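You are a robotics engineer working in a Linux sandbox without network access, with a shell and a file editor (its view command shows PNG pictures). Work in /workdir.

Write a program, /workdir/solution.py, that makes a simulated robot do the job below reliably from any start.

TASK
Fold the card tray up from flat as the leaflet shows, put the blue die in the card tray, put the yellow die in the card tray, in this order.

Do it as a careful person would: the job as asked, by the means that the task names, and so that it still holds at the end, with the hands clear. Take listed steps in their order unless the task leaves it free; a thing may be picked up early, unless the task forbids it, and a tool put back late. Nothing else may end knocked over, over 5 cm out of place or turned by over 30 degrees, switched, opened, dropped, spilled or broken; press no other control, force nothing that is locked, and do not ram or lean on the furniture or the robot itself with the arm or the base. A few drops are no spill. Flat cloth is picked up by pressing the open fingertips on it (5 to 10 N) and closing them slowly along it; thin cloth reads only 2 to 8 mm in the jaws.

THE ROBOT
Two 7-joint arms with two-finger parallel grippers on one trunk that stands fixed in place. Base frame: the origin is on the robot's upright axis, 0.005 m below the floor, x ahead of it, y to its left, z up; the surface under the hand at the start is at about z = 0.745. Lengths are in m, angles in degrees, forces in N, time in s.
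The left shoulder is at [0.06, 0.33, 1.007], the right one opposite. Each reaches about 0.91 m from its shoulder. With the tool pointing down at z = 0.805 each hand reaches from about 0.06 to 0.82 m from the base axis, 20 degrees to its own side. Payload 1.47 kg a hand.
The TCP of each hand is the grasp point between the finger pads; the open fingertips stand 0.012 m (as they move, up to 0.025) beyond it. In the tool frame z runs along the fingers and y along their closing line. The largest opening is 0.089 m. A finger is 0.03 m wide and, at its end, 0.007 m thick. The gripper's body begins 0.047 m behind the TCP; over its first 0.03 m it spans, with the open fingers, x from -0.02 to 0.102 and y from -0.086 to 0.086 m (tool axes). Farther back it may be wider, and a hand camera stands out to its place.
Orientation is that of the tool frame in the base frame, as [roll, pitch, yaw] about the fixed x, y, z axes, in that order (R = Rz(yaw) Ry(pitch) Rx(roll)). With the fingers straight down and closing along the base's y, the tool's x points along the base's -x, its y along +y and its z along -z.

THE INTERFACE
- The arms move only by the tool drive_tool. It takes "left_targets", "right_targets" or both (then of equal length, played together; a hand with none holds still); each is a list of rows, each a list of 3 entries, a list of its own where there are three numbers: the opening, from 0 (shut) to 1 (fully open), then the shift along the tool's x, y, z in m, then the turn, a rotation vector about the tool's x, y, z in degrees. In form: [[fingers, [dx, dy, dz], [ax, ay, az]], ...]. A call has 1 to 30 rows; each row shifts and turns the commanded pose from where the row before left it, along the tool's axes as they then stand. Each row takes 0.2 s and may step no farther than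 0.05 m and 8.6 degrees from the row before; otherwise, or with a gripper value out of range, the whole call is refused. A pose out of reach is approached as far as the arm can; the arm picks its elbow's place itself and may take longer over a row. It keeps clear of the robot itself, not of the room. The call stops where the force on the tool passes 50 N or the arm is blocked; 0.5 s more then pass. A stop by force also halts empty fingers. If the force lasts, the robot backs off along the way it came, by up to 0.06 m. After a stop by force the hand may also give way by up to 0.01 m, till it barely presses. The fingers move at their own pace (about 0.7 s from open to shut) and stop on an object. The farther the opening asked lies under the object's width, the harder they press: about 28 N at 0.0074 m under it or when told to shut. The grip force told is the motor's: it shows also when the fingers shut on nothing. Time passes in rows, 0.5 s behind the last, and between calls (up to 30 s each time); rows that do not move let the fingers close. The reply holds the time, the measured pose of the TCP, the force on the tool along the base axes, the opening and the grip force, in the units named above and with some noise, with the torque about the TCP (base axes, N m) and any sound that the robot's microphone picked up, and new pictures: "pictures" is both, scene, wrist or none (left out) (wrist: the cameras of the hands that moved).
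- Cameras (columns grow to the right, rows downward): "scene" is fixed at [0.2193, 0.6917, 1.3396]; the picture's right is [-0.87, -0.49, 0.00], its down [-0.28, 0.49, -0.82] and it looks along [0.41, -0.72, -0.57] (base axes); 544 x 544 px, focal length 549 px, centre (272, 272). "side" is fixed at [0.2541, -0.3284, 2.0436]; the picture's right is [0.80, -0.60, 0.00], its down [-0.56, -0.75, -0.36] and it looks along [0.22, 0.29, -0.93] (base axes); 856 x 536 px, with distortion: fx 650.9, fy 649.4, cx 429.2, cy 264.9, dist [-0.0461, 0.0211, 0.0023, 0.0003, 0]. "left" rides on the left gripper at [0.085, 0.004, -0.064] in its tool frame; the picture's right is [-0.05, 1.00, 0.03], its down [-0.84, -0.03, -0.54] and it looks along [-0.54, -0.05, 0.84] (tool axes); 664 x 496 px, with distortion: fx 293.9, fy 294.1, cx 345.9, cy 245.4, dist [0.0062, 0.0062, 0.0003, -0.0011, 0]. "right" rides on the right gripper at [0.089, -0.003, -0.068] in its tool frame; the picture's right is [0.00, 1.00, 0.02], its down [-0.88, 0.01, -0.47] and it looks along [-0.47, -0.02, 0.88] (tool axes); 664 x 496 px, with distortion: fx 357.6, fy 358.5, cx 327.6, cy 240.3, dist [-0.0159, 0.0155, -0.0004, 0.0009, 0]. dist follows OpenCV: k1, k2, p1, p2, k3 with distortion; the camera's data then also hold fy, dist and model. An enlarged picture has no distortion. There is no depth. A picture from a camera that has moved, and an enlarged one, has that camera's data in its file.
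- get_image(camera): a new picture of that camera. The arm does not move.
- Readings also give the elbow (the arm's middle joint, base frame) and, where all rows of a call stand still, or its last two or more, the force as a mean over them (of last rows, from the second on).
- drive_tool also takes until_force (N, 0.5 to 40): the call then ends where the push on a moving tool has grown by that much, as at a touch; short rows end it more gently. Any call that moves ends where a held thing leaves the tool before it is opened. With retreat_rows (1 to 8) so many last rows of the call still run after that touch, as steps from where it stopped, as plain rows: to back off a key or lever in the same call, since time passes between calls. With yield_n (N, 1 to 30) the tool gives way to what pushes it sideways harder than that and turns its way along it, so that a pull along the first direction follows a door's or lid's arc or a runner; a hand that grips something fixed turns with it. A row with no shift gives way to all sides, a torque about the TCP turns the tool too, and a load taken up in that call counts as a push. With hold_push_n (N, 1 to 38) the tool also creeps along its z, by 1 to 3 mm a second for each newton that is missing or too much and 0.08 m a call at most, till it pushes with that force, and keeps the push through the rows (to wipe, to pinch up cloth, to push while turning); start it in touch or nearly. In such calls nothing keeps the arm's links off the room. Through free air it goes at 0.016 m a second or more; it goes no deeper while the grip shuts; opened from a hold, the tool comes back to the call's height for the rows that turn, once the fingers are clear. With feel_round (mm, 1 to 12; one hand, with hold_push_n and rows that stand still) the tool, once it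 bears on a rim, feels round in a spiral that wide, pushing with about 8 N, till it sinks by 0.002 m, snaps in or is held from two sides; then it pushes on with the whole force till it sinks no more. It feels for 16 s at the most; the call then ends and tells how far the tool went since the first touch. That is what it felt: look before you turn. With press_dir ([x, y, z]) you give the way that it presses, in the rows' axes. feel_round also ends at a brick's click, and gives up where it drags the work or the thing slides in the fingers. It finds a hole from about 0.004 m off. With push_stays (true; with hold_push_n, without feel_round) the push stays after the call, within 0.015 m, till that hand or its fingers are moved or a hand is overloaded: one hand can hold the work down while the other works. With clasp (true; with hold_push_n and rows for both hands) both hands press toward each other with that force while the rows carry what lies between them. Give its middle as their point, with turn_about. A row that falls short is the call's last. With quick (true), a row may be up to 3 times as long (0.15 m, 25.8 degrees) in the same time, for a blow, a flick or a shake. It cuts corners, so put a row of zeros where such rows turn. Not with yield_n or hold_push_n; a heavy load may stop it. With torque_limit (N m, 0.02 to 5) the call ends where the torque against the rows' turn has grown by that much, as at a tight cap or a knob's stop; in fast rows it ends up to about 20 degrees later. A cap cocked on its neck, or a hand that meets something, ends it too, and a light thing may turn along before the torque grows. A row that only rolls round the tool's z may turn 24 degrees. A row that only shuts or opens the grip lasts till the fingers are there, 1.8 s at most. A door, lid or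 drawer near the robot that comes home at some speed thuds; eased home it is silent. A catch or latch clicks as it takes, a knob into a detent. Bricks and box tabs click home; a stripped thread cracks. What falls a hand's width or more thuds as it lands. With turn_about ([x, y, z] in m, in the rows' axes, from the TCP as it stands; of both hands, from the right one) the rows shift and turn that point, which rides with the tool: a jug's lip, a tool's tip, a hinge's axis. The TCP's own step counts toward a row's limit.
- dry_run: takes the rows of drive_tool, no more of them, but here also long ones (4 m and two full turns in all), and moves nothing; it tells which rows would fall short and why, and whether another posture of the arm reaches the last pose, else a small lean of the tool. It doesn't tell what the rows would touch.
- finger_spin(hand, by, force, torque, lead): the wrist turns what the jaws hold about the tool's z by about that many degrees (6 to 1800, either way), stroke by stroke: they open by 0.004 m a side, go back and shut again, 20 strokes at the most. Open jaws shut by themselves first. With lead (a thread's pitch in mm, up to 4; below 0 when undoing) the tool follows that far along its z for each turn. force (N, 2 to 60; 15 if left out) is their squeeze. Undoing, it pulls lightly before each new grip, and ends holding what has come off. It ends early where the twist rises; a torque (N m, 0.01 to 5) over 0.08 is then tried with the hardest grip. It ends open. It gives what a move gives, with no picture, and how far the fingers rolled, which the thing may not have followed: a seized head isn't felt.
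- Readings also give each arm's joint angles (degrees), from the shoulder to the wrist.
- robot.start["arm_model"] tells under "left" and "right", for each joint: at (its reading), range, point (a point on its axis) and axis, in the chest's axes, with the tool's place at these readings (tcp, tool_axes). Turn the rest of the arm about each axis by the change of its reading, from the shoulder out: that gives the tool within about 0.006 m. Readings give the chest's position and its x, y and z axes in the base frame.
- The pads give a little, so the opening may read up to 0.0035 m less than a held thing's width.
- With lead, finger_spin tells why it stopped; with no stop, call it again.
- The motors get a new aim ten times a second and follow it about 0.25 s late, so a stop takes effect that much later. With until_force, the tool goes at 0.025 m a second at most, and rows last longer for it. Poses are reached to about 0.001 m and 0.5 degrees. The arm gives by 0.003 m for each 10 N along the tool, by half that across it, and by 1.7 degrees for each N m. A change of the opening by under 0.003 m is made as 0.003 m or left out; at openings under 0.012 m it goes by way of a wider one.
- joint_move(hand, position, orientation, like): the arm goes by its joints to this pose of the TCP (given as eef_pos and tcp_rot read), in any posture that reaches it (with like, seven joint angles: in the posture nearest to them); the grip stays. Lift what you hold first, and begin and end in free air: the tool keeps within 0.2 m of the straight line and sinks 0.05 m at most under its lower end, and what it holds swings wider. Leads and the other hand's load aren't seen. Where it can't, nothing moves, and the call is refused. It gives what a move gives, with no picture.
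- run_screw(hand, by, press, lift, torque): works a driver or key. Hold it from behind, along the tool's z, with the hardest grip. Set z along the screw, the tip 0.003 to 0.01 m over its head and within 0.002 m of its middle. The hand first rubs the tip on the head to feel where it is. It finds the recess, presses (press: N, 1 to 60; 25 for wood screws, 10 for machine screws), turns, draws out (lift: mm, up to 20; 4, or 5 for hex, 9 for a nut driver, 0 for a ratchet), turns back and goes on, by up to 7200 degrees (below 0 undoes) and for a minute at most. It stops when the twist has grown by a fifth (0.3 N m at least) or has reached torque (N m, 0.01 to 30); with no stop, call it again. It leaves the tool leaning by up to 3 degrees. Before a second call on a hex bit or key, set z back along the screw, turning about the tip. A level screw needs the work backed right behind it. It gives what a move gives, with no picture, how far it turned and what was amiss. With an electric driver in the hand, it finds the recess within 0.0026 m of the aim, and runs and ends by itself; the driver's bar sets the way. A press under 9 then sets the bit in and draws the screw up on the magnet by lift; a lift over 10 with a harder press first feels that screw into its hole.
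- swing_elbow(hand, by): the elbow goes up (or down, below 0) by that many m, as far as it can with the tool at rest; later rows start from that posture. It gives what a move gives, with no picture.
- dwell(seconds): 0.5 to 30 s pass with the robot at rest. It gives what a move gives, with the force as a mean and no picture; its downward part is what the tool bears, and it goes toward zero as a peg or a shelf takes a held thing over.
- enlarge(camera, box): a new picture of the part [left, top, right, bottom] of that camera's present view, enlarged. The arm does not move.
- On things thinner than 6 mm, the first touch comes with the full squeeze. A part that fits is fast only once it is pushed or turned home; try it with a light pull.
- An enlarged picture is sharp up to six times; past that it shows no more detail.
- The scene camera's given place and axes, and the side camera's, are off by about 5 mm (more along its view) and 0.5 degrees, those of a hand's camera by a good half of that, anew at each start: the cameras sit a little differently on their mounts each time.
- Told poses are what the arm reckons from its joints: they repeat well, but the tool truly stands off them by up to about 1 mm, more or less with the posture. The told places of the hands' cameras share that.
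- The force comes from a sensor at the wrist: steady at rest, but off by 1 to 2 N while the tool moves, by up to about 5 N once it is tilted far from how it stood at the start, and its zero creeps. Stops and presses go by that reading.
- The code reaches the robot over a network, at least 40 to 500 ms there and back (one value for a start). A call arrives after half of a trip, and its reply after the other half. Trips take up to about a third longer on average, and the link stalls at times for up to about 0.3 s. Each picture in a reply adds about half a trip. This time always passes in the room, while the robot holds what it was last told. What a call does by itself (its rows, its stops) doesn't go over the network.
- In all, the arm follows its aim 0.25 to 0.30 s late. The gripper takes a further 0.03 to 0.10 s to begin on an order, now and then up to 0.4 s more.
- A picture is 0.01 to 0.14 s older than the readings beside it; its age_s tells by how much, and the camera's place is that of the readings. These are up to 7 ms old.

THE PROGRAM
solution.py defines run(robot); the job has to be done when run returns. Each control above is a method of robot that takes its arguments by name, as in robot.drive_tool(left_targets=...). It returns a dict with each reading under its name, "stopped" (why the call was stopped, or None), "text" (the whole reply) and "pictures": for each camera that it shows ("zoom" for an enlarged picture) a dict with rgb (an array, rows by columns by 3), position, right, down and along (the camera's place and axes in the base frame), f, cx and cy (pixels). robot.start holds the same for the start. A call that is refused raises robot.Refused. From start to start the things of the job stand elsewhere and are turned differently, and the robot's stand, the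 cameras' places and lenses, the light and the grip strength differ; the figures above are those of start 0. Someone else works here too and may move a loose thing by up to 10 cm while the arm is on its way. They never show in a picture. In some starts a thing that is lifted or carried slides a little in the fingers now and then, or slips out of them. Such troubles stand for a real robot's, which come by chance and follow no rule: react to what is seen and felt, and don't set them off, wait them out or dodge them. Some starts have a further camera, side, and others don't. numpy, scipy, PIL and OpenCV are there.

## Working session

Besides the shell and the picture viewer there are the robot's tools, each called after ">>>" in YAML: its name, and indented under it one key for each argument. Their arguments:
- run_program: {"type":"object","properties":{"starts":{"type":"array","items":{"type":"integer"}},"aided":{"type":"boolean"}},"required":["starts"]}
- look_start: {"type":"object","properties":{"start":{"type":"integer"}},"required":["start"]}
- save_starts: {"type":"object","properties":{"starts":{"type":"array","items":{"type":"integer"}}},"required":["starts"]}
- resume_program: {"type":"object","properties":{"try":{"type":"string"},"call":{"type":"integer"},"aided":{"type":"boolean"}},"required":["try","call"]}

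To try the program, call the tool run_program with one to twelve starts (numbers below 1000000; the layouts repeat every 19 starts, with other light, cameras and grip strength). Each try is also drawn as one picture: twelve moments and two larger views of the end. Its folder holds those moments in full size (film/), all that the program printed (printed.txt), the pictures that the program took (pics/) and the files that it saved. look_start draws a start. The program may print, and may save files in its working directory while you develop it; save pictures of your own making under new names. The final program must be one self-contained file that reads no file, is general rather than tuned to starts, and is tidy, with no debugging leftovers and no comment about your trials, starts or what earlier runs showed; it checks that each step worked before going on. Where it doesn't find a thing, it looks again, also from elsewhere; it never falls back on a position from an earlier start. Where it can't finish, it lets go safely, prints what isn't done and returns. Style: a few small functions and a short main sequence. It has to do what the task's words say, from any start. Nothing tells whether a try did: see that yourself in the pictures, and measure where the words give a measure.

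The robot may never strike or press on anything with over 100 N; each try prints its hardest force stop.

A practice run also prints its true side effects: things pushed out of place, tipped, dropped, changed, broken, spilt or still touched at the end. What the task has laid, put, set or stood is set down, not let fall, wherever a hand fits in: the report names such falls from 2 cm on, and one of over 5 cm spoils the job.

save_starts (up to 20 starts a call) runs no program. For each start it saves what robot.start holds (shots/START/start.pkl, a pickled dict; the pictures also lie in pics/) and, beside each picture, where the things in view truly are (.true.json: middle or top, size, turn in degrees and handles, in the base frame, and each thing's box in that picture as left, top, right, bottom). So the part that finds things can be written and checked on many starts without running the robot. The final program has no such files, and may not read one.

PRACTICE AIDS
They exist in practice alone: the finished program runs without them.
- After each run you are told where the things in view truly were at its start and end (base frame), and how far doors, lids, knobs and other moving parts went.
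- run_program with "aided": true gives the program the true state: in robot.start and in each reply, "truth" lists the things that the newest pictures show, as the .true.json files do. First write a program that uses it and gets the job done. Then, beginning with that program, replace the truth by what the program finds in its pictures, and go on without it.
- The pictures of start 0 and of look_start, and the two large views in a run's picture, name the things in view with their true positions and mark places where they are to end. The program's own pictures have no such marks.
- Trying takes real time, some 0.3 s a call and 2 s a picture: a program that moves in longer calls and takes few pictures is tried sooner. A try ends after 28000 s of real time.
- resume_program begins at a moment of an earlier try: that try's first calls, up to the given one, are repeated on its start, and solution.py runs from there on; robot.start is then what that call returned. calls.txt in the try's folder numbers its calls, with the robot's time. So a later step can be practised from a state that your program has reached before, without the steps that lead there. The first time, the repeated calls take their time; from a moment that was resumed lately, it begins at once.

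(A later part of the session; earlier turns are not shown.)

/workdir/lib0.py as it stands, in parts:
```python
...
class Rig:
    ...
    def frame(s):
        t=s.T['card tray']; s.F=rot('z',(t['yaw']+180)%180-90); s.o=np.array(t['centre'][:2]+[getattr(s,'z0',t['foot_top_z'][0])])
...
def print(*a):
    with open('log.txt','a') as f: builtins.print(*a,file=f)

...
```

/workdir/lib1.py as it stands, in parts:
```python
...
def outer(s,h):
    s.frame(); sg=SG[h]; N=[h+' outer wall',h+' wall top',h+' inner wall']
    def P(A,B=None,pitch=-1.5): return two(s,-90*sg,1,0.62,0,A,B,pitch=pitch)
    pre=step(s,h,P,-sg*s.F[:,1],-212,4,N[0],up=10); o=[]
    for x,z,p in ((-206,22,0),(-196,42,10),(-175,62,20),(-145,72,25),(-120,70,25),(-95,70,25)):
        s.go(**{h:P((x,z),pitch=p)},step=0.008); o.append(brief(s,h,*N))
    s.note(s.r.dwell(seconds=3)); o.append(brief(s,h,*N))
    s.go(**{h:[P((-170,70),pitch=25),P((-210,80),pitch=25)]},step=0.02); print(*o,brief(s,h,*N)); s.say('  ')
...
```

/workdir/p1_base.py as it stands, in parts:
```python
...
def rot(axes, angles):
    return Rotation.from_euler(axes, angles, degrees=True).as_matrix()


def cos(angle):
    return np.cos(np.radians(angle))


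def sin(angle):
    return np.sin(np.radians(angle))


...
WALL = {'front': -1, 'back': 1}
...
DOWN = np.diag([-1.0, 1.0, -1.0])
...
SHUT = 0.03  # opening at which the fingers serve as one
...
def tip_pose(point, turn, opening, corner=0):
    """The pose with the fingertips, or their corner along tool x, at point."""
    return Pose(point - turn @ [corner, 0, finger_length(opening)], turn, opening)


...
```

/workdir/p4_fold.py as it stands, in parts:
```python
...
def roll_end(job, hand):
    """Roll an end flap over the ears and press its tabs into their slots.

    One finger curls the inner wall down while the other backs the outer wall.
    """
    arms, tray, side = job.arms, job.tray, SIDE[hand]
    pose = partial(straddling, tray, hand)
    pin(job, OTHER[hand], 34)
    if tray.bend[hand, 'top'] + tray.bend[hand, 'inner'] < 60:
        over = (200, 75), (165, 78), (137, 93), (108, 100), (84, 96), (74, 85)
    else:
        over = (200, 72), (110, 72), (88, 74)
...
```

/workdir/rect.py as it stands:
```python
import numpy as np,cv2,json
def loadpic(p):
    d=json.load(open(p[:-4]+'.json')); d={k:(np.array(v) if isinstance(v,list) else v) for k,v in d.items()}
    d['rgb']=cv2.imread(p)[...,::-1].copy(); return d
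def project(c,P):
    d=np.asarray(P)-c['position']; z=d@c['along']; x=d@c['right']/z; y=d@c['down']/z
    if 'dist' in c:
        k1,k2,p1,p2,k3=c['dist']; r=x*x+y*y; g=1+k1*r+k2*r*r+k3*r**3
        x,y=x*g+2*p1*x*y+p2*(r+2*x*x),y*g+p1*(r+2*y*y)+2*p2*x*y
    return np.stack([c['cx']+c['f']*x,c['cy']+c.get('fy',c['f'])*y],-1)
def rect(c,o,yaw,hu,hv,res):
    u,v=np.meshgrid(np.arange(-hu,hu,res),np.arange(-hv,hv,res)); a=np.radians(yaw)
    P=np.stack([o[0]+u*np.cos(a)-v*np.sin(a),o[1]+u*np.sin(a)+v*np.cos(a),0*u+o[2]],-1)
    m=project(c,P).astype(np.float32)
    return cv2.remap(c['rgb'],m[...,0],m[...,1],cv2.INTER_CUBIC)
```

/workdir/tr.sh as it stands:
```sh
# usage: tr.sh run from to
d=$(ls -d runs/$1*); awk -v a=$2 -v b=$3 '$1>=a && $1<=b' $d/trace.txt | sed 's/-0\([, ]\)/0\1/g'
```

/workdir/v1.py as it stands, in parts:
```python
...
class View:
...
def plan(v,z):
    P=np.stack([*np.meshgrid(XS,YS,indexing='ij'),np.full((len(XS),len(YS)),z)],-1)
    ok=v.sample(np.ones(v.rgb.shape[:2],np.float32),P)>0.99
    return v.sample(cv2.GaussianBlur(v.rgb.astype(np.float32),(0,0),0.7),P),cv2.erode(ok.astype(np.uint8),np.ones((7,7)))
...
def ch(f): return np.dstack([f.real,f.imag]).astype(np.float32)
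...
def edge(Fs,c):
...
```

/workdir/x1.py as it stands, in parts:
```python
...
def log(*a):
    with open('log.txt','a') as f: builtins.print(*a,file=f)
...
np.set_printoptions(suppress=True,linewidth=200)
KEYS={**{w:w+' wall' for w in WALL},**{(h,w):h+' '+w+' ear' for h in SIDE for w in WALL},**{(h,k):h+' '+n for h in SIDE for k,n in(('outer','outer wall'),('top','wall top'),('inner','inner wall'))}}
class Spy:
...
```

```bash
cd /workdir
f(){ sh tr.sh $1 $2 $3 | sed 's/ e[-0-9,]*//g; s/stopped in //; s/ t[0-9]* / /'; }; f 034_start13 16 19 | sed 's/\[.*\]//'; f 034_start13 201 216 | sed 's/R .*| .* | \(.*\) | .*\]/\1/'; echo; f 034_start2 204 218 | sed 's/R .*| .* | \(.*\) | .*\]/\1/'; echo; f 034_start2 291 297; f 034_start14 308 311;  f 034_start14 343 352; f 034_start2 398 404 | sed 's/\[.*\]//; s/L.* R/R/'
```

```text
16 L 32,77,20 f 0,0,0 g0 R -33,-78,19 f -1,0,0 g0  0,0,1 44 
17 L 55,8,10 f 0,8,17 g0 R -97,-65,10 f -1,-3,17 g0  -19,-27,1 10 
18 L 53,6,29 f 0,0,0 g0 R -101,-61,27 f -1,0,0 g0  -20,-27,1 9 
19 L 32,78,28 f 0,0,0 g0 R -33,-78,45 f -1,-1,0 g0  2,3,1 9 
201 L 6,190,140 f -1,-1,0 g36 0 0 0 0,0,1 2 
202 L -1,235,6 f 0,0,0 g55 0 0 0 0,0,1 2 
203 L -1,236,2 f -1,-1,0 g55 0 0 0 0,0,1 2 row 7 (left hand): 
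204 L -1,228,2 f 0,3,3 g55 0 0 0 0,0,1 2 
205 L -1,227,7 f -1,4,0 g55 4 2 2 0,0,1 2 
206 L 1,227,10 f -1,5,1 g54 4 4 4 0,0,1 2 
207 L 0,222,22 f 0,0,0 g55 9 6 5 0,0,1 2 
208 L 0,212,39 f -1,3,1 g55 14 12 11 0,-1,1 2 
209 L 0,190,56 f -1,2,1 g55 17 32 14 0,-1,1 2 
210 L 0,160,65 f -1,2,1 g55 22 58 14 0,-1,1 2 
211 L 0,134,63 f 0,1,0 g55 27 82 13 0,-1,1 2 
212 L -1,109,63 f -1,1,1 g55 34 97 11 0,-1,1 2 
213 L -1,110,64 f -1,1,1 g55 34 98 11 0,-1,1 2 
214 L 0,224,73 f -1,-1,0 g55 16 55 3 0,-1,1 2 
215 L 0,224,91 f -1,0,0 g55 16 55 3 0,-1,1 2 
216 L 0,225,125 f -1,0,0 g55 16 55 3 0,-1,1 2 

204 L 0,235,6 f 0,0,0 g55 0 0 0 0,0,1 0 
205 L 0,235,2 f 0,0,2 g55 0 0 0 0,0,1 0 row 5 (left hand): 
206 L 0,228,2 f 0,3,4 g55 0 0 0 0,0,1 0 
207 L -2,228,7 f 0,5,0 g55 3 2 2 0,0,1 0 
208 L 0,227,10 f 0,5,0 g55 4 4 4 0,0,1 0 
209 L 0,222,22 f 0,1,-1 g55 10 6 5 0,0,1 0 
210 L 0,212,39 f 0,1,0 g55 15 11 10 0,0,1 0 
211 L 1,190,57 f 0,2,1 g55 27 17 13 0,0,1 0 
212 L 0,160,65 f 0,2,1 g55 49 12 7 0,0,1 0 
213 L 0,134,63 f 1,2,1 g55 69 9 4 0,0,1 0 
214 L 0,110,63 f 0,1,0 g55 90 8 3 0,0,1 0 
215 L 0,110,63 f 0,1,0 g55 90 7 3 0,0,1 0 
216 L 0,225,73 f 0,0,0 g55 49 5 1 0,0,1 0 
217 L 0,225,91 f 0,0,0 g55 49 5 1 0,0,1 0 
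218 L 0,225,124 f 0,0,0 g55 49 5 1 0,0,1 0 

291 L 0,85,11 f -1,0,2 g30 R -1,-34,11 f -2,0,29 g14 [ 86 87 | 90 90 84 87 | 90 99 56 | 48 8 1 ] 2,0,1 -1 
292 L 0,87,14 f 0,-3,0 g30 R -1,-34,11 f -2,0,28 g14 [ 86 87 | 90 90 84 87 | 90 98 56 | 48 8 1 ] 2,0,1 -1 
293 L 0,89,16 f 0,-3,0 g26 R -1,-34,11 f -2,0,29 g14 [ 86 87 | 90 90 84 87 | 90 98 60 | 48 8 1 ] 2,0,1 -1 
294 L 0,89,16 f -1,0,1 g23 R -1,-34,11 f 0,-1,3 g14 [ 86 87 | 89 89 84 87 | 89 97 63 | 48 8 1 ] 2,0,1 -1 row 1 (right hand):
295 L 0,88,33 f 1,-2,-4 g23 R -1,-34,15 f -3,-2,14 g14 [ 86 87 | 89 89 84 87 | 89 97 63 | 48 8 1 ] 2,1,9 -1 
296 L 0,88,104 f 0,0,0 g20 R -1,-34,11 f 0,-1,2 g14 [ 86 87 | 87 84 84 86 | 52 58 33 | 48 8 1 ] 3,1,1 -1 row 3 (left hand): 
297 L 0,89,127 f 0,0,0 g20 R -1,-34,11 f 0,-1,1 g14 [ 86 87 | 87 84 84 86 | 52 58 33 | 48 8 1 ] 3,1,1 -1 
308 L 1,95,63 f 0,0,0 g2 R 1,-33,10 f -1,0,28 g15 [ 88 88 | 90 90 88 84 | 90 81 98 | 47 3 1 ] 1,1,1 -2 
309 L 0,95,57 f 0,0,0 g2 R 1,-33,10 f -1,0,28 g15 [ 88 88 | 90 90 88 84 | 90 81 98 | 47 3 1 ] 1,1,1 -2 row 6 (left hand): 
310 L 1,94,56 f -9,4,24 g3 R 1,-33,10 f 0,0,26 g15 [ 88 88 | 90 90 88 84 | 90 81 98 | 47 3 1 ] 1,1,1 -2 
311 L 1,95,61 f 0,0,0 g2 R 1,-33,10 f -1,0,27 g15 [ 88 88 | 90 90 88 84 | 90 81 98 | 47 3 1 ] 1,1,1 -2 
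343 L 2,31,9 f -6,3,27 g16 R -1,-97,20 f 3,7,-5 g10 [ 88 88 | 90 90 90 90 | 90 81 98 | 90 72 108 ] 3,-3,1 -2 
344 L 2,31,9 f -6,2,27 g16 R -1,-101,21 f 2,8,-4 g16 [ 88 88 | 90 90 90 90 | 90 81 98 | 90 74 106 ] 3,-3,1 -2 
345 L 2,31,9 f -6,2,27 g16 R 0,-101,14 f 0,8,4 g16 [ 88 88 | 90 90 90 90 | 90 81 98 | 90 81 100 ] 3,-3,1 -2  heard: click, click
346 L 2,31,9 f -6,3,27 g16 R 0,-96,13 f 0,-1,0 g15 [ 89 89 | 90 90 90 90 | 90 81 98 | 90 81 98 ] 3,-3,1 -2 
347 L 2,31,9 f -6,2,27 g16 R 0,-95,20 f 0,0,0 g32 [ 89 89 | 90 90 90 90 | 90 81 98 | 90 81 98 ] 3,-3,1 -2 
348 L 2,30,9 f -5,2,26 g16 R 0,-95,37 f 0,0,0 g32 [ 89 89 | 90 90 90 90 | 90 81 98 | 90 81 98 ] 3,-3,1 -2 
349 L 2,31,9 f -6,2,27 g16 R 0,-95,109 f 0,0,0 g32 [ 89 89 | 90 90 90 90 | 90 81 98 | 90 81 98 ] 3,-3,1 -2 
350 L 2,31,9 f -5,2,27 g16 R 1,-96,64 f 0,0,0 g3 [ 89 89 | 90 90 90 90 | 90 81 98 | 90 81 98 ] 3,-3,1 -2 
351 L 2,31,9 f -5,2,26 g16 R 0,-95,57 f 0,0,0 g3 [ 89 89 | 90 90 90 90 | 90 81 98 | 90 81 98 ] 3,-3,1 -2 row 6 (right hand):
352 L 2,31,9 f -6,3,28 g16 R 1,-94,56 f -9,-5,23 g4 [ 89 89 | 90 90 90 90 | 90 81 98 | 91 84 95 ] 3,-3,1 -2 
398 R 83,-352,38 f 0,0,0 g72  0,0,1 -1 
399 R 83,-352,9 f 1,0,1 g72  0,0,1 -1 
400 R 83,-352,4 f 1,-1,1 g42  0,0,1 -1 
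401 R 84,-352,81 f 1,0,-1 g42  0,0,1 -1 
402 R 37,-189,79 f 0,-1,1 g24  0,0,1 -1 row 9 (right hand):
403 R 1,-55,25 f 0,0,1 g24  0,0,1 -1 
404 R 0,-55,43 f 0,-1,1 g24  0,0,1 -1 
```

```bash
cd /workdir && cat > data.py <<'E'
import glob,pickle,json,cv2,numpy as np
from rect import loadpic
def snaps(d):
    d=glob.glob('runs/'+d+'*')[0]; J={f:json.load(open(f))['position'] for f in sorted(glob.glob(d+'/pics/*.json')) if 'true' not in f and '/000_' not in f}; out=[]
    for f in sorted(glob.glob(d+'/snap*.pkl')):
        s=pickle.load(open(f,'rb'))
        for h,p in s['pics'].items():
            g=next(k for k in J if k.endswith(h+'.json') and np.abs(J[k]-p['position']).max()<2e-4); J.pop(g); p['rgb']=cv2.imread(g[:-4]+'png')[...,::-1].copy(); p['file']=g[:-4]+'png'
        out.append(s)
    return out
E
python - <<'E'
from data import *; from v1 import *
ims=[]
for r in('034_start8','034_start2','034_start13'):
    s=snaps(r)[0]
    ims.append(np.vstack([plan(View(s['pics'][h]),740)[0][::-1,::-1,::-1][60:,k:k+440] for h,k in(('left',0),('right',160))]))
cv2.imwrite('/tmp/a.png',np.hstack(ims))
E
```

```text
[ WARN:0@1.582] global loadsave.cpp:1063 imwrite_ Unsupported depth image for selected encoder is fallbacked to CV_8U.
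```

View /tmp/a.png

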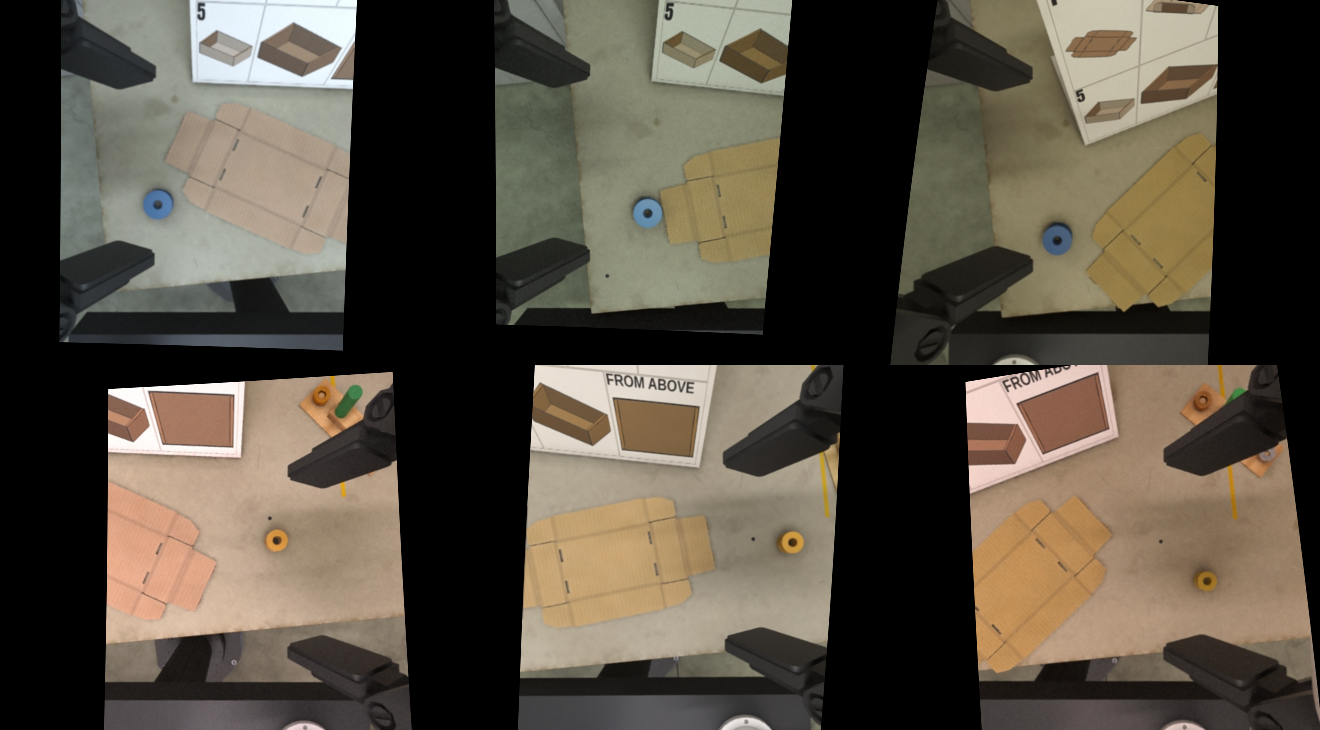

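```bash
cd /workdir && cat > p2_tray.py <<'E'
# ------------------------------------------------------------------ tray

# One quarter of the flat blank: each panel's parent, crease and cut edge.
PANELS = {
    'floor': (None, None, []),
    '{end} slots': ('floor', None,
                    [(19.5, 89.3), (45.3, 89.3), (45.3, 94), (19.5, 94), (19.5, 89.3)]),
    '{wall} wall': ('floor', [(61.5, 89), (61.5, 0)], [(114, 0), (114, 95.2)]),
    '{end} {wall} ear': ('{wall} wall', [(65, 95.2), (112, 95.2)],
                         [(112.3, 95.2), (110, 127), (96.5, 152), (68.5, 152)]),
    '{end} outer wall': ('floor', [(0, 98), (60, 98)], [(62.7, 98), (62.7, 151.3)]),
    '{end} wall top': ('{end} outer wall', [(0, 151.3), (58, 151.3)], []),
    '{end} inner wall': ('{end} wall top', [(0, 158), (58, 158)],
                         [(58.7, 158), (55.7, 208.8), (43, 208.8), (42, 212),
                          (22, 212), (21, 208.8), (0, 208.8)]),
}
CARD = 3  # thickness
RIM = 54  # height of the standing walls


def chop(line, z):
    """Cut a polyline at height z into pieces about 8 mm long: (n, 2, 3) end points."""
    pieces = []
    for start, end in zip(line, line[1:]):
        count = int(np.hypot(*np.subtract(end, start)) / 8 + 0.5)
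        points = np.linspace([*start, z], [*end, z], count + 1)
        pieces += zip(points, points[1:])
    return np.reshape(pieces, (-1, 2, 3))


CUTS = {panel: chop(cut, CARD) for panel, (_, _, cut) in PANELS.items()}
CREASES = {panel: chop(crease, CARD / 2) for panel, (_, crease, _) in PANELS.items() if crease}
QUARTERS = [(panel.format(end=end, wall=wall), panel, end, wall)
            for panel in PANELS for end in SIDE for wall in WALL]


class Tray:
    """Where the tray lies and how far each of its creases is bent."""

    def __init__(self, origin, yaw=0, bend=None):
        self.origin = np.array(origin, float)
        self.yaw = yaw
        self.bend = bend or {name: 0 for name, *_ in QUARTERS}

    def moved(self, x, y, yaw):
        return Tray(self.origin + [x, y, 0], self.yaw + yaw, dict(self.bend))

    def bent(self, bend):
        return Tray(self.origin, self.yaw, {**self.bend, **bend})

    def curl(self, end):
        return self.bend[end + ' wall top'] + self.bend[end + ' inner wall']

    def point(self, point):
        return self.origin + np.dot(point, rot('z', self.yaw).T)

    def local(self, point):
        return (point - self.origin) @ rot('z', self.yaw)

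    def pose(self, point, turn=DOWN, opening=SHUT, corner=0):
        return tip_pose(self.point(point), rot('z', self.yaw) @ turn, opening, corner)

    def in_sight(self):
        """The panels that no curled end flap covers."""
        return {name for name, _, end, _ in QUARTERS if 'wall' in name or self.curl(end) < 70}

    def edges(self, names):
        """The named panels' cut edges and sharp creases, as pieces in the base frame."""
        found = []
        for name, panel, end, wall in QUARTERS:
            if name not in names:
                continue
            pieces = self.flat_edges(panel, self.bend[name])
            while PANELS[panel][1]:
                angle = self.bend[panel.format(end=end, wall=wall)]
                start, stop = CREASES[panel][0]
                axis = (stop - start) / np.linalg.norm(stop - start)
                pieces = start + (pieces - start) @ cv2.Rodrigues(axis * np.radians(angle))[0].T
                panel = PANELS[panel][0]
            found.append(pieces * [WALL[wall], SIDE[end], 1])
        return self.point(np.concatenate(found))

    @staticmethod
    def flat_edges(panel, angle):
        pieces = [CUTS[panel]]
        if angle > 20 and '{wall}' in panel:  # seen edge-on, both faces show
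            pieces.append(CUTS[panel] - [0, 0, CARD])
        if angle > 70 and panel in CORNERS:
            pieces.append(CREASES[panel] + np.multiply(CORNERS[panel], CARD / 2))
        return np.concatenate(pieces)


E
python - <<'E'
s=open('/workdir/p2_tray.py').read()
s=s.replace('''CARD = 3  #''','''# Where the visible corner of a squarely bent crease lies from its axis.
CORNERS = {'{wall} wall': (-1, 0, 1), '{end} wall top': (0, -1, -1),
           '{end} inner wall': (0, -1, -1)}
CARD = 3  #''').replace("'{wall} wall': (-1, 0, 1)","'{wall} wall': (1, 0, 1)")
open('/workdir/p2_tray.py','w').write(s)
E
cat > p3_see.py <<'E'
# ------------------------------------------------------------------ seeing

CELL = 2  # top views of the table cover this grid
GRID = np.stack(np.meshgrid(np.arange(100, 960, CELL), np.arange(-680, 680, CELL),
                            indexing='ij'), axis=-1)


class View:
    """A hand camera's picture, its told place corrected by a shift and a small turn."""

    def __init__(self, picture, correction):
        self.picture = picture
        self.correction = correction
        self.colour = np.log(cv2.GaussianBlur(picture['rgb'].astype(np.float32), (0, 0), 0.6) + 10)
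        warmth = self.colour[..., 0] - self.colour[..., 2]
        self.shade = np.dstack([self.colour.mean(axis=2), 1.5 * warmth])

    def project(self, points):
        camera = self.picture
        axes = np.array([camera['right'], camera['down'], camera['along']]).T
        rays = (points - camera['position'] * 1000) @ axes - self.correction[:3]
        rays = rays @ cv2.Rodrigues(np.radians(self.correction[3:]))[0]
        x, y = np.moveaxis(rays[..., :2] / np.maximum(rays[..., 2:], 1), -1, 0)
        k1, k2, p1, p2, k3 = camera.get('dist', np.zeros(5))
        r2 = np.minimum(x * x + y * y, 2.5)
        gain = 1 + r2 * (k1 + r2 * (k2 + r2 * k3)) + 2 * (p1 * y + p2 * x)
        return np.stack([camera['cx'] + camera['f'] * (x * gain + p2 * r2),
                         camera['cy'] + camera.get('fy', camera['f']) * (y * gain + p1 * r2)], -1)

    def top_view(self, image, z):
        return sample(image, self.project(np.dstack([GRID, np.full(GRID.shape[:2], z)])))

    def line_field(self, z):
        """Edges in the top view at height z, as (cos, sin) of twice their direction."""
        top = cv2.GaussianBlur(self.top_view(self.shade, z), (0, 0), 0.8)
        along = (cv2.Sobel(top, -1, 1, 0) - 1j * cv2.Sobel(top, -1, 0, 1)) / 8
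        field = np.nan_to_num((along ** 2).sum(axis=2))
        field /= abs(field) + 0.03 ** 2
        return np.dstack([field.real, field.imag])

    def contrast(self, pieces, offsets=(0,)):
        """Contrast across each piece at these offsets (px), and the pieces' normals."""
        ends = self.project(pieces)
        run = ends[:, 1] - ends[:, 0]
        length = np.linalg.norm(run, axis=1, keepdims=True) + 1e-6
        normal = run[:, ::-1] * [1, -1] / length
        across = np.add.outer([0.7, -0.7], offsets)[..., None, None, None] * normal
        shade = sample(self.shade, across + np.linspace(ends[:, 0], ends[:, 1], 11)[1::2])
        step = np.linalg.norm((shade[0] - shade[1]).mean(axis=1), axis=-1)
        return np.nan_to_num(step) * np.minimum(length.T / 5, 1), normal


def sample(image, pixels):
    """The image's values at these pixels, NaN outside it."""
    flat = pixels.astype(np.float32).reshape(-1, *pixels.shape[-2:])
    values = cv2.remap(image, flat, None, cv2.INTER_LINEAR, borderValue=(np.nan,) * 3)
    return values.reshape(*pixels.shape[:-1], -1)


def support(views, tray, names):
    """How well the pictures bear out the edges of the named panels."""
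    pieces = tray.edges(names)
    steps = np.array([view.contrast(pieces)[0][0] for view in views])
    return np.mean(steps ** 2 / (steps ** 2 + 0.08 * steps + 0.003))


def search_tray(views, tray, names, yaws):
    """Where on the table the named panels' edges match best, to a few mm."""
    yaws, half, scores = list(yaws), 56, 0
    for z in tray.origin[2] + np.array([CARD, RIM]):
        pieces = tray.edges(names)
        pieces = tray.local(pieces[(abs(pieces[..., 2] - z) < 5).all(axis=1)]) @ [1, 1j, 0]
        field = cv2.GaussianBlur(sum(view.line_field(z) for view in views), (0, 0), 1.5)
        field = np.pad(field[::2, ::2], [(half, half), (half, half), (0, 0)])
        matches = []
        for yaw in yaws:
            turned = pieces * np.exp(1j * np.radians(yaw))
            cells = turned.mean(axis=1) / (2 * CELL) + (half + 0.5) * (1 + 1j)
            twice = 2 * np.angle(turned[:, 1] - turned[:, 0])
            pattern = np.zeros((2 * half + 1, 2 * half + 1, 2), np.float32)
            pattern[cells.real.astype(int), cells.imag.astype(int)] = np.c_[np.cos(twice),
                                                                            np.sin(twice)]
            matches.append(cv2.matchTemplate(field, pattern, cv2.TM_CCORR))
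        scores = scores + np.array(matches)
    k, row, column = np.unravel_index(scores.argmax(), scores.shape)
    return Tray([*GRID[2 * row, 2 * column], tray.origin[2]], yaws[k], tray.bend)


def settle_tray(views, tray, names, reach):
    """Refine the tray's place by the named panels, within about that reach."""
    for scale in reach, reach / 2, reach / 4:
        for move in (0, 1, 0), (1, 0, 0), (0, 0, 0.6):
            tray = max((tray.moved(*np.multiply(move, k)) for k in np.linspace(-scale, scale, 13)),
                       key=partial(support, views, names=names))
    return tray


def read_bends(views, tray, name, angles):
    """The tray with the named crease set to the angle that the pictures show."""
    end = name.split()[0]
    if 'outer' not in name:
        choices = [{name: angle} for angle in angles]
    else:
        choices = [{name: angle, end + ' wall top': 0.6 * curl, end + ' inner wall': 0.4 * curl}
                   for angle in range(0, 70, 3) for curl in range(0, 115, 5)]
    return max(map(tray.bent, choices), key=partial(support, views, names=set(choices[0])))


def fit_tray(views, tray, handled=None):
    """Find the tray anew; the handled crease may be at any angle, others near their last."""
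    known = {name for name in tray.in_sight() if not moves_with(name, handled)}
    tray = search_tray(views, tray, known, tray.yaw + np.arange(-24, 25, 1.5))
    tray = settle_tray(views, tray, known, 4)
    walls = [wall + ' wall' for wall in WALL]
    for reach in 4, 1.5:
        slots = {name for name in known if 'slots' in name}
        if slots:
            tray = settle_tray(views, tray, slots, reach)
            for name in walls:
                if tray.bend[name] > 5 and name != handled:
                    tray = read_bends(views, tray, name, tray.bend[name] + np.arange(-14, 14, 0.7))
    if handled:
        tray = read_bends(views, tray, handled, range(-20 if 'ear' in handled else 0, 110))
    return tray


def moves_with(name, handled):
    """Whether a panel hangs on the handled one."""
    if not handled:
        return False
    if 'outer' in handled:
        return name.startswith(handled.split()[0]) and 'wall' in name
    return handled.replace(' wall', '') in name


def calibrate(views, tray):
    """Each hand camera's correction, from its views of the flat blank from two sides."""
    pieces = tray.edges(tray.in_sight())
    local = tray.local(pieces)
    spread = np.r_[50, 50, 20, [2, 2, 3, 0.25, 0.25, 0.25] * 2]

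    def apply(guess):
        for hand, correction in zip(SIDE, guess[3:].reshape(2, 6)):
            for view in views[hand]:
                view.correction = correction
        return tray.moved(*guess[:3]).point(local)

    def across(view, pieces, normal):
        return (view.project(pieces.mean(axis=1)) * normal).sum(axis=1)

    def misfit(guess):
        pieces = apply(guess)
        errors = np.concatenate([(across(view, pieces, normal) - seen)[clear]
                                 for view, normal, seen, clear in marks])
        return np.r_[errors / (1 + (4 * errors / reach) ** 2) ** 0.4, guess / spread]

    guess = np.zeros(15)
    for reach in 12, 7, 4, 2.5, 2:
        pieces, marks, offsets = apply(guess), [], np.linspace(-reach, reach, 33)
        for view in sum(views.values(), []):
            steps, normal = view.contrast(pieces, offsets)
            seen = across(view, pieces, normal) + offsets[steps.argmax(axis=0)]
            marks.append((view, normal, seen, steps.max(axis=0) > 0.06))
        guess = least_squares(misfit, guess, x_scale=spread).x
    return dict(zip(SIDE, guess[3:].reshape(2, 6)))


def find_table_edge(views, tray):
    """The nearest long straight line in front of the blank, as x at y = 0 and slope."""
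    field = sum(view.line_field(tray.origin[2]) for view in views)
    field[(abs(tray.local(np.dstack([GRID, 0 * GRID[..., 0]]))[..., :2]) < [122, 220]).all(-1)] = 0
    along, backs = np.arange(-450, 450, 4), np.arange(120, 400, CELL)
    lines = []
    for angle in np.arange(-20, 20.1, 0.5):
        x = tray.origin[0] - backs[:, None] - along * sin(angle)
        y = tray.origin[1] + along * cos(angle) + 0 * x
        values = np.nan_to_num(sample(field, ((np.dstack([x, y]) - GRID[0, 0]) / CELL)[..., ::-1]))
        scores = -values.mean(axis=1) @ [cos(2 * angle), sin(2 * angle)]
        lines += [(score, back, angle) for score, back in zip(scores, backs)]
    nearest = min((back for score, back, _ in lines if score > 0.3), default=None)
    if nearest is None:
        return None
    _, back, angle = max(line for line in lines if line[1] < nearest + 10)
    slope = -sin(angle) / cos(angle)
    return tray.origin[0] - back - slope * tray.origin[1], slope


E
cat > t1.py <<'E'
import sys,time,warnings
exec(''.join(open(f).read() for f in('p1_base.py','p2_tray.py','p3_see.py')))
from data import snaps
np.set_printoptions(suppress=True,linewidth=200)
def true(s):
    T=s['truth']; t=T['card tray']; flip=t['yaw']>0; sw=dict(left='right',right='left',front='back',back='front')
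    b={' '.join(sw.get(w,w) if flip else w for w in n.split()):v['now'] for n,v in T.items() if 'now' in v}
    return Tray([*np.array(t['centre'][:2])*1000,t['foot_top_z'][0]*1000],(t['yaw']+180)%180-90).bent(b)
def V(s,C=None): return [View(p,C[h] if C else np.zeros(6)) for h,p in s['pics'].items()]
if __name__=='__main__':
  for r in sys.argv[1:]:
    S=snaps(r); v=V(S[0]); t=Tray([0,0,740]); t=search_tray(v,t,t.in_sight(),range(-90,90,2)); print(r,(t.origin-true(S[0]).origin)[:2],t.yaw-true(S[0]).yaw,'edge',np.round(find_table_edge(v,t),2))
    t.origin[2]=S[1]['z']; t=fit_tray(V(S[1]),t); print(' uncal',(t.origin-true(S[1]).origin).round(1))
    C=calibrate(dict(zip(SIDE,map(list,zip(V(S[1]),V(S[2]))))),t); print(' ',*[c.round(2) for c in C.values()])
    prev=true(S[1]); o=[]
    for s in S[3:]:
        if s['tag']!='look': continue
        T=true(s); ch=[n for n in T.bend if abs(T.bend[n]-prev.bend[n])>20]; prev=T; h=ch[0] if ch else None
        if h and ('top' in h or 'inner' in h): h=h.split()[0]+' outer wall'
        if h and 'outer' in h and T.bend[h]>80: e=h.split()[0]; t=t.bent({h:89.5,e+' wall top':88,e+' inner wall':92,'front wall':88.5,'back wall':88.5}); h=None
        if abs(t.yaw-T.yaw)>15: t.yaw=0
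        v=V(s,C); t0=time.time(); t=fit_tray(v,t,h); d=t.origin-T.origin
        o.append('%d:%.1f,%.1f,%.1f w%.0f,%.0f s%.2f'%(s['call'],d[0],d[1],t.yaw-T.yaw,*[t.bend[w+' wall']-T.bend[w+' wall'] for w in WALL],support(v,t,t.in_sight()))+(' %s %.0f/%.0f'%(h.split()[-1][0],t.bend[h],T.bend[h]) if h else '')+(' c%.0f/%.0f'%(t.curl(h.split()[0]),T.curl(h.split()[0])) if h and 'outer' in h else ''))
    print('  ',' | '.join(o),'%.1fs'%(time.time()-t0))
E
python t1.py 034_start8 034_start2 034_start13 034_start14
```

```text
034_start8 [-2. -3.] 0.0 edge [278.9   -0.09]
 uncal [-1.7 -2.2 -0.5]
  [-0.65  2.2  -0.72 -0.08 -0.07 -0.09] [ 0.52 -0.43 -2.61 -0.21  0.39 -0.06]
   15:-0.8,-0.2,-0.1 w0,0 s0.41 | 26:-0.8,-0.7,-0.3 w0,0 s0.44 | 36:-0.2,-0.3,0.4 w0,0 s0.46 | 53:-0.8,-0.1,0.4 w0,0 s0.44 | 70:-0.3,-1.0,0.4 w0,0 s0.43 | 87:-0.6,0.2,0.4 w0,0 s0.45 0.7s
034_start2 [2. 0.] -1.0 edge [235.12  -0.12]
 uncal [ 2.8 -1.3 -0.3]
  [ 1.14  0.61 -3.08  0.09 -0.01  0.01] [-2.8   0.84 -2.5   0.07 -0.19  0.38]
   15:0.9,-1.2,-0.1 w0,0 s0.52 | 25:0.3,-1.1,-0.1 w0,0 s0.50 | 50:0.6,-0.9,-0.6 w-0,0 s0.51 w 42/42 | 69:0.3,-0.9,-0.5 w0,0 s0.50 w 88/88 | 93:0.1,-0.6,-0.2 w0,-43 s0.50 w 0/43 | 109:0.6,-1.2,-0.5 w0,0 s0.47 w 88/88 | 129:0.3,-1.0,-0.5 w0,0 s0.53 e 88/87 | 149:0.0,-1.4,-0.4 w0,-0 s0.52 e 85/84 | 169:0.1,-1.4,-0.5 w0,0 s0.51 e 85/84 | 189:0.4,-1.4,-0.6 w1,-0 s0.52 e 87/87 | 198:0.2,-1.2,0.2 w1,0 s0.50 | 224:0.5,-1.5,0.2 w1,0 s0.48 w 48/48 c5/6 | 233:0.2,-1.4,-0.2 w1,-0 s0.50 | 259:0.0,-0.6,-0.3 w0,0 s0.50 w 48/48 c10/10 | 274:0.9,-1.2,-0.2 w0,1 s0.52 | 303:0.3,-1.9,0.2 w1,1 s0.51 w 69/52 c75/91 | 341:1.1,-1.7,0.4 w1,1 s0.48 | 379:2.0,-0.7,0.3 w-1,-1 s0.45 | 394:1.8,-0.5,0.3 w-1,-1 s0.48 | 408:2.0,-0.3,0.3 w-1,-1 s0.47 0.7s
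034_start13 [ 1. -1.] 0.0 edge [230.   -0.1]
 uncal [-0.  -1.8 -0.3]
  [ 1.58  0.02  2.07 -0.2  -0.23  0.31] [ 0.64  0.59 -0.3  -0.35 -0.01  0.2 ]
   15:-0.5,-0.8,-0.5 w0,0 s0.53 | 25:-0.2,-1.1,-0.3 w0,0 s0.49 | 35:-0.5,-1.2,-0.3 w0,0 s0.49 | 60:0.2,-0.8,-0.2 w-43,0 s0.47 w 0/43 | 77:-0.6,-1.2,-0.2 w1,-0 s0.49 w 88/87 | 101:-0.6,-0.7,-0.3 w1,-40 s0.47 w 1/41 | 116:-0.5,-0.5,-0.4 w1,1 s0.46 w 88/87 | 136:-0.3,-1.1,-0.6 w1,0 s0.49 e 88/85 | 158:-0.2,-0.7,-0.3 w0,0 s0.47 e 85/83 | 177:-0.5,-0.7,-0.3 w1,0 s0.46 e 87/86 | 196:-0.6,-1.3,-0.4 w1,-0 s0.48 e 88/87 | 222:-0.7,-0.8,-0.4 w1,-0 s0.47 w 18/16 c55/58 | 251:0.1,-0.8,-0.1 w1,-0 s0.48 | 279:0.1,-1.3,-0.1 w1,-0 s0.44 0.8s
034_start14 [0. 2.] 0.0 edge [484.03  -0.01]
 uncal [ 2.5  1.2 -0.4]
  [ 0.11  0.94 -3.84  0.16  0.1  -0.08] [-1.13  3.56  1.73  0.28 -0.16 -0.17]
   15:0.2,-1.1,-0.6 w0,0 s0.44 | 25:0.5,1.7,-0.3 w0,0 s0.43 | 51:0.0,-1.1,-0.0 w-40,0 s0.43 w 1/41 | 68:0.5,-1.3,-0.0 w0,0 s0.46 w 87/87 | 77:0.7,-0.8,-0.1 w1,0 s0.46 | 101:0.1,-0.8,-0.2 w1,-43 s0.46 w 0/43 | 119:0.1,-1.7,-0.2 w1,0 s0.45 w 87/87 | 139:-0.1,1.4,-0.3 w1,-0 s0.43 e 87/86 | 159:-0.2,2.2,-0.3 w1,-1 s0.44 e 88/85 | 180:0.2,1.7,-0.2 w1,-1 s0.46 e 87/88 | 200:-0.2,-1.7,-0.3 w1,-1 s0.45 e 88/84 | 228:-0.0,1.6,-0.3 w1,0 s0.46 w 45/48 c15/9 | 237:0.5,1.4,-0.3 w1,-0 s0.47 | 264:0.3,-1.3,-0.3 w0,-1 s0.45 w 48/48 c5/4 | 280:-0.2,-1.2,-0.4 w0,1 s0.45 | 319:0.1,-1.3,-0.4 w0,1 s0.47 | 361:0.3,-0.0,0.4 w-1,-1 s0.46 | 376:0.7,0.3,0.1 w-1,-1 s0.45 | 391:0.2,0.2,0.3 w-1,-1 s0.47 0.7s
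```

```bash
cd /workdir && ls && cat p1_base.py
```

```text
b1.sh
b2.sh
data.py
e1.py
e10.py
e11.py
e12.py
e13.py
e14.py
e15.py
e2.py
e3.py
e4.py
e5.py
e6.py
e7.py
e8.py
e9.py
ik.py
last.sh
lib0.py
lib1.py
log.sh
mock.py
mont.py
p1_base.py
p2_tray.py
p3_see.py
p4_fold.py
pics
rect.py
runs
shots
solution.py
start0
t1.py
top.py
tr.py
tr.sh
tw.py
v1.py
x1.py
x2.py
y1.py
y2.py
"""Fold the card tray up from flat, then put the blue and the yellow die in it.

Lengths are in mm, angles in degrees, forces in N.  The tray's frame has its
origin on the table under the middle of the floor, x across the tray away
from the robot, y along it to the left and z up.
"""
from collections import namedtuple
from functools import partial

import cv2
import numpy as np
from scipy.optimize import least_squares
from scipy.spatial.transform import Rotation


def rot(axes, angles):
    return Rotation.from_euler(axes, angles, degrees=True).as_matrix()


def cos(angle):
    return np.cos(np.radians(angle))


def sin(angle):
    return np.sin(np.radians(angle))


SIDE = {'left': 1, 'right': -1}
WALL = {'front': -1, 'back': 1}
OTHER = {'left': 'right', 'right': 'left'}
DOWN = np.diag([-1.0, 1.0, -1.0])
# Leaning outward like this, a hand's camera looks straight down.
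SLANT = {hand: rot('zx', [90 * s, -30 * s]) @ DOWN for hand, s in SIDE.items()}
POSTURE = [20, -10, -20, 120, 28, 74, -100]  # elbow up, wrist free to turn both ways
SPAN = 88.7  # full opening of the jaws
SHUT = 0.03  # opening at which the fingers serve as one
GIVE = 0.7  # sideways give of an arm, mm per N
TOUCHED, LET_GO = 'as much as', 'left the tool'  # how the robot words these stops

Pose = namedtuple('Pose', 'tcp turn opening')


class Failed(Exception):
    """A step did not come out as it should."""


# ------------------------------------------------------------------ arms

def finger_length(opening):
    """How far the fingertips stand beyond the TCP."""
    return np.sqrt(55 ** 2 - (35.465 - (1 - opening) * 44.3) ** 2) - 30.04


def tip_pose(point, turn, opening, corner=0):
    """The pose with the fingertips, or their corner along tool x, at point."""
    return Pose(point - turn @ [corner, 0, finger_length(opening)], turn, opening)


def difference(start, goal):
    """Shift and rotation vector from start to goal, in the tool's axes."""
    turn = Rotation.from_matrix(start.turn.T @ goal.turn).as_rotvec(degrees=True)
    return start.turn.T @ (goal.tcp - start.tcp), turn


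def as_row(start, goal):
    shift, turn = difference(start, goal)
    return [float(goal.opening), (shift / 1000).tolist(), turn.tolist()]


def rows_between(start, goal, step):
    shift, turn = difference(start, goal)
    return max(np.linalg.norm(shift) / step, np.linalg.norm(turn) / 8)


def blend(start, goal, share):
    turn = Rotation.from_rotvec(difference(start, goal)[1] * share, degrees=True)
    return Pose(start.tcp + (goal.tcp - start.tcp) * share,
                start.turn @ turn.as_matrix(), goal.opening)


class Arms:
    """Drives the hands through poses given in the base frame."""

    def __init__(self, robot):
        self.robot = robot
        self.reply = robot.start
        self.aim = {hand: self.pose(hand) for hand in SIDE}
        self.lens = {hand: (robot.start['pictures'][hand]['position'] * 1000 - tcp) @ turn
                     for hand, (tcp, turn, _) in self.aim.items()}

    def pose(self, hand):
        return Pose(np.array(self.reply[hand + '_eef_pos']) * 1000,
                    rot('xyz', self.reply[hand + '_tcp_rot']),
                    np.clip(self.gap(hand) / SPAN, 0, 1))

    def gap(self, hand):
        return self.reply[hand + '_opening'] * 1000

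    def force(self, hand):
        return np.array(self.reply[hand + '_ft_force'])

    def tip(self, hand, corner=0):
        tcp, turn, opening = self.pose(hand)
        return tcp + turn @ [corner, 0, finger_length(opening)]

    def sync(self, *hands):
        for hand in hands:
            self.aim[hand] = self.pose(hand)._replace(opening=self.aim[hand].opening)

    def shifted(self, hand, shift):
        return self.aim[hand]._replace(tcp=self.aim[hand].tcp + shift)

    def play(self, paths, step=40, **options):
        """Move the hands together along their paths; True if a touch ended it."""
        track = [[self.aim[hand] for hand in paths]]
        for goals in zip(*paths.values()):
            legs = list(zip(track[-1], goals))
            count = int(max(rows_between(*leg, step) for leg in legs)) + 1
            track += [[blend(*leg, (k + 1) / count) for leg in legs] for k in range(count)]
        while len(track) > 1:
            rows = {}
            for hand, poses in zip(paths, zip(*track[:31])):
                rows[hand + '_targets'] = list(map(as_row, poses, poses[1:]))
                self.aim[hand] = poses[-1]
            self.reply = self.robot.drive_tool(**rows, **options)
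            if self.reply['stopped']:
                return self.after_stop(list(paths), track[1:], step, options)
            if any(np.linalg.norm(self.pose(hand).tcp - self.aim[hand].tcp) > 35 for hand in paths):
                self.sync(*paths)
                raise Failed('a hand fell short of its aim')
            track = track[30:]
        return False

    def after_stop(self, hands, track, step, options):
        why = self.reply['stopped']
        self.sync(*hands)
        if TOUCHED in why:
            return True
        if LET_GO not in why:
            raise Failed(why)
        # This stop also comes when a hand merely ceases to press: go on.
        reached = np.argmin([sum(rows_between(self.aim[hand], pose, step)
                                 for hand, pose in zip(hands, row)) for row in track[:30]])
        return self.play(dict(zip(hands, zip(*track[reached:]))), step, **options)

    def move(self, hand, *poses, **options):
        return self.play({hand: poses}, **options)

    def swing(self, hand, pose):
        """Go to a pose in free air by the joints, ending in the working posture."""
        angles = Rotation.from_matrix(pose.turn).as_euler('xyz', degrees=True)
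        self.reply = self.robot.joint_move(hand=hand, position=(pose.tcp / 1000).tolist(),
                                           orientation=angles.tolist(), like=POSTURE)
        self.sync(hand)

    def touch(self, hand, pose, force, step=2):
        if not self.move(hand, pose, step=step, until_force=force):
            raise Failed('the %s hand felt nothing where it should have' % hand)

    def press(self, hand, force, shift=(0, 0, 0)):
        """Keep a hand that is in touch pressing down, shifted sideways a little."""
        _, turn, opening = self.aim[hand]
        rows = [[opening, (turn.T @ shift * share / 1000).tolist(), [0, 0, 0]]
                for share in (1 / 3, 1 / 3, 1 / 3, 0, 0, 0)]
        self.reply = self.robot.drive_tool(
            **{hand + '_targets': rows}, hold_push_n=force, push_stays=True,
            press_dir=(-turn[2]).tolist())
        self.sync(hand)
        if LET_GO in (self.reply['stopped'] or '') and np.any(shift):
            self.press(hand, force)
        elif self.reply['stopped']:
            raise Failed(self.reply['stopped'])

    def rise(self, hand, height):
        """Ease off whatever the hand touches and lift its tips to that height."""
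        if self.tip(hand)[2] < height - 20:
            self.move(hand, self.shifted(hand, [0, 0, 18]), step=5)
            self.move(hand, self.shifted(hand, [0, 0, height - self.tip(hand)[2]]))

    def viewpoint(self, hand, point, turn=None):
        """The pose that puts a hand's camera at point."""
        turn = SLANT[hand] if turn is None else turn
        return Pose(point - turn @ self.lens[hand], turn, 1)

    def wait(self, seconds):
        self.reply = self.robot.dwell(seconds=seconds)
```

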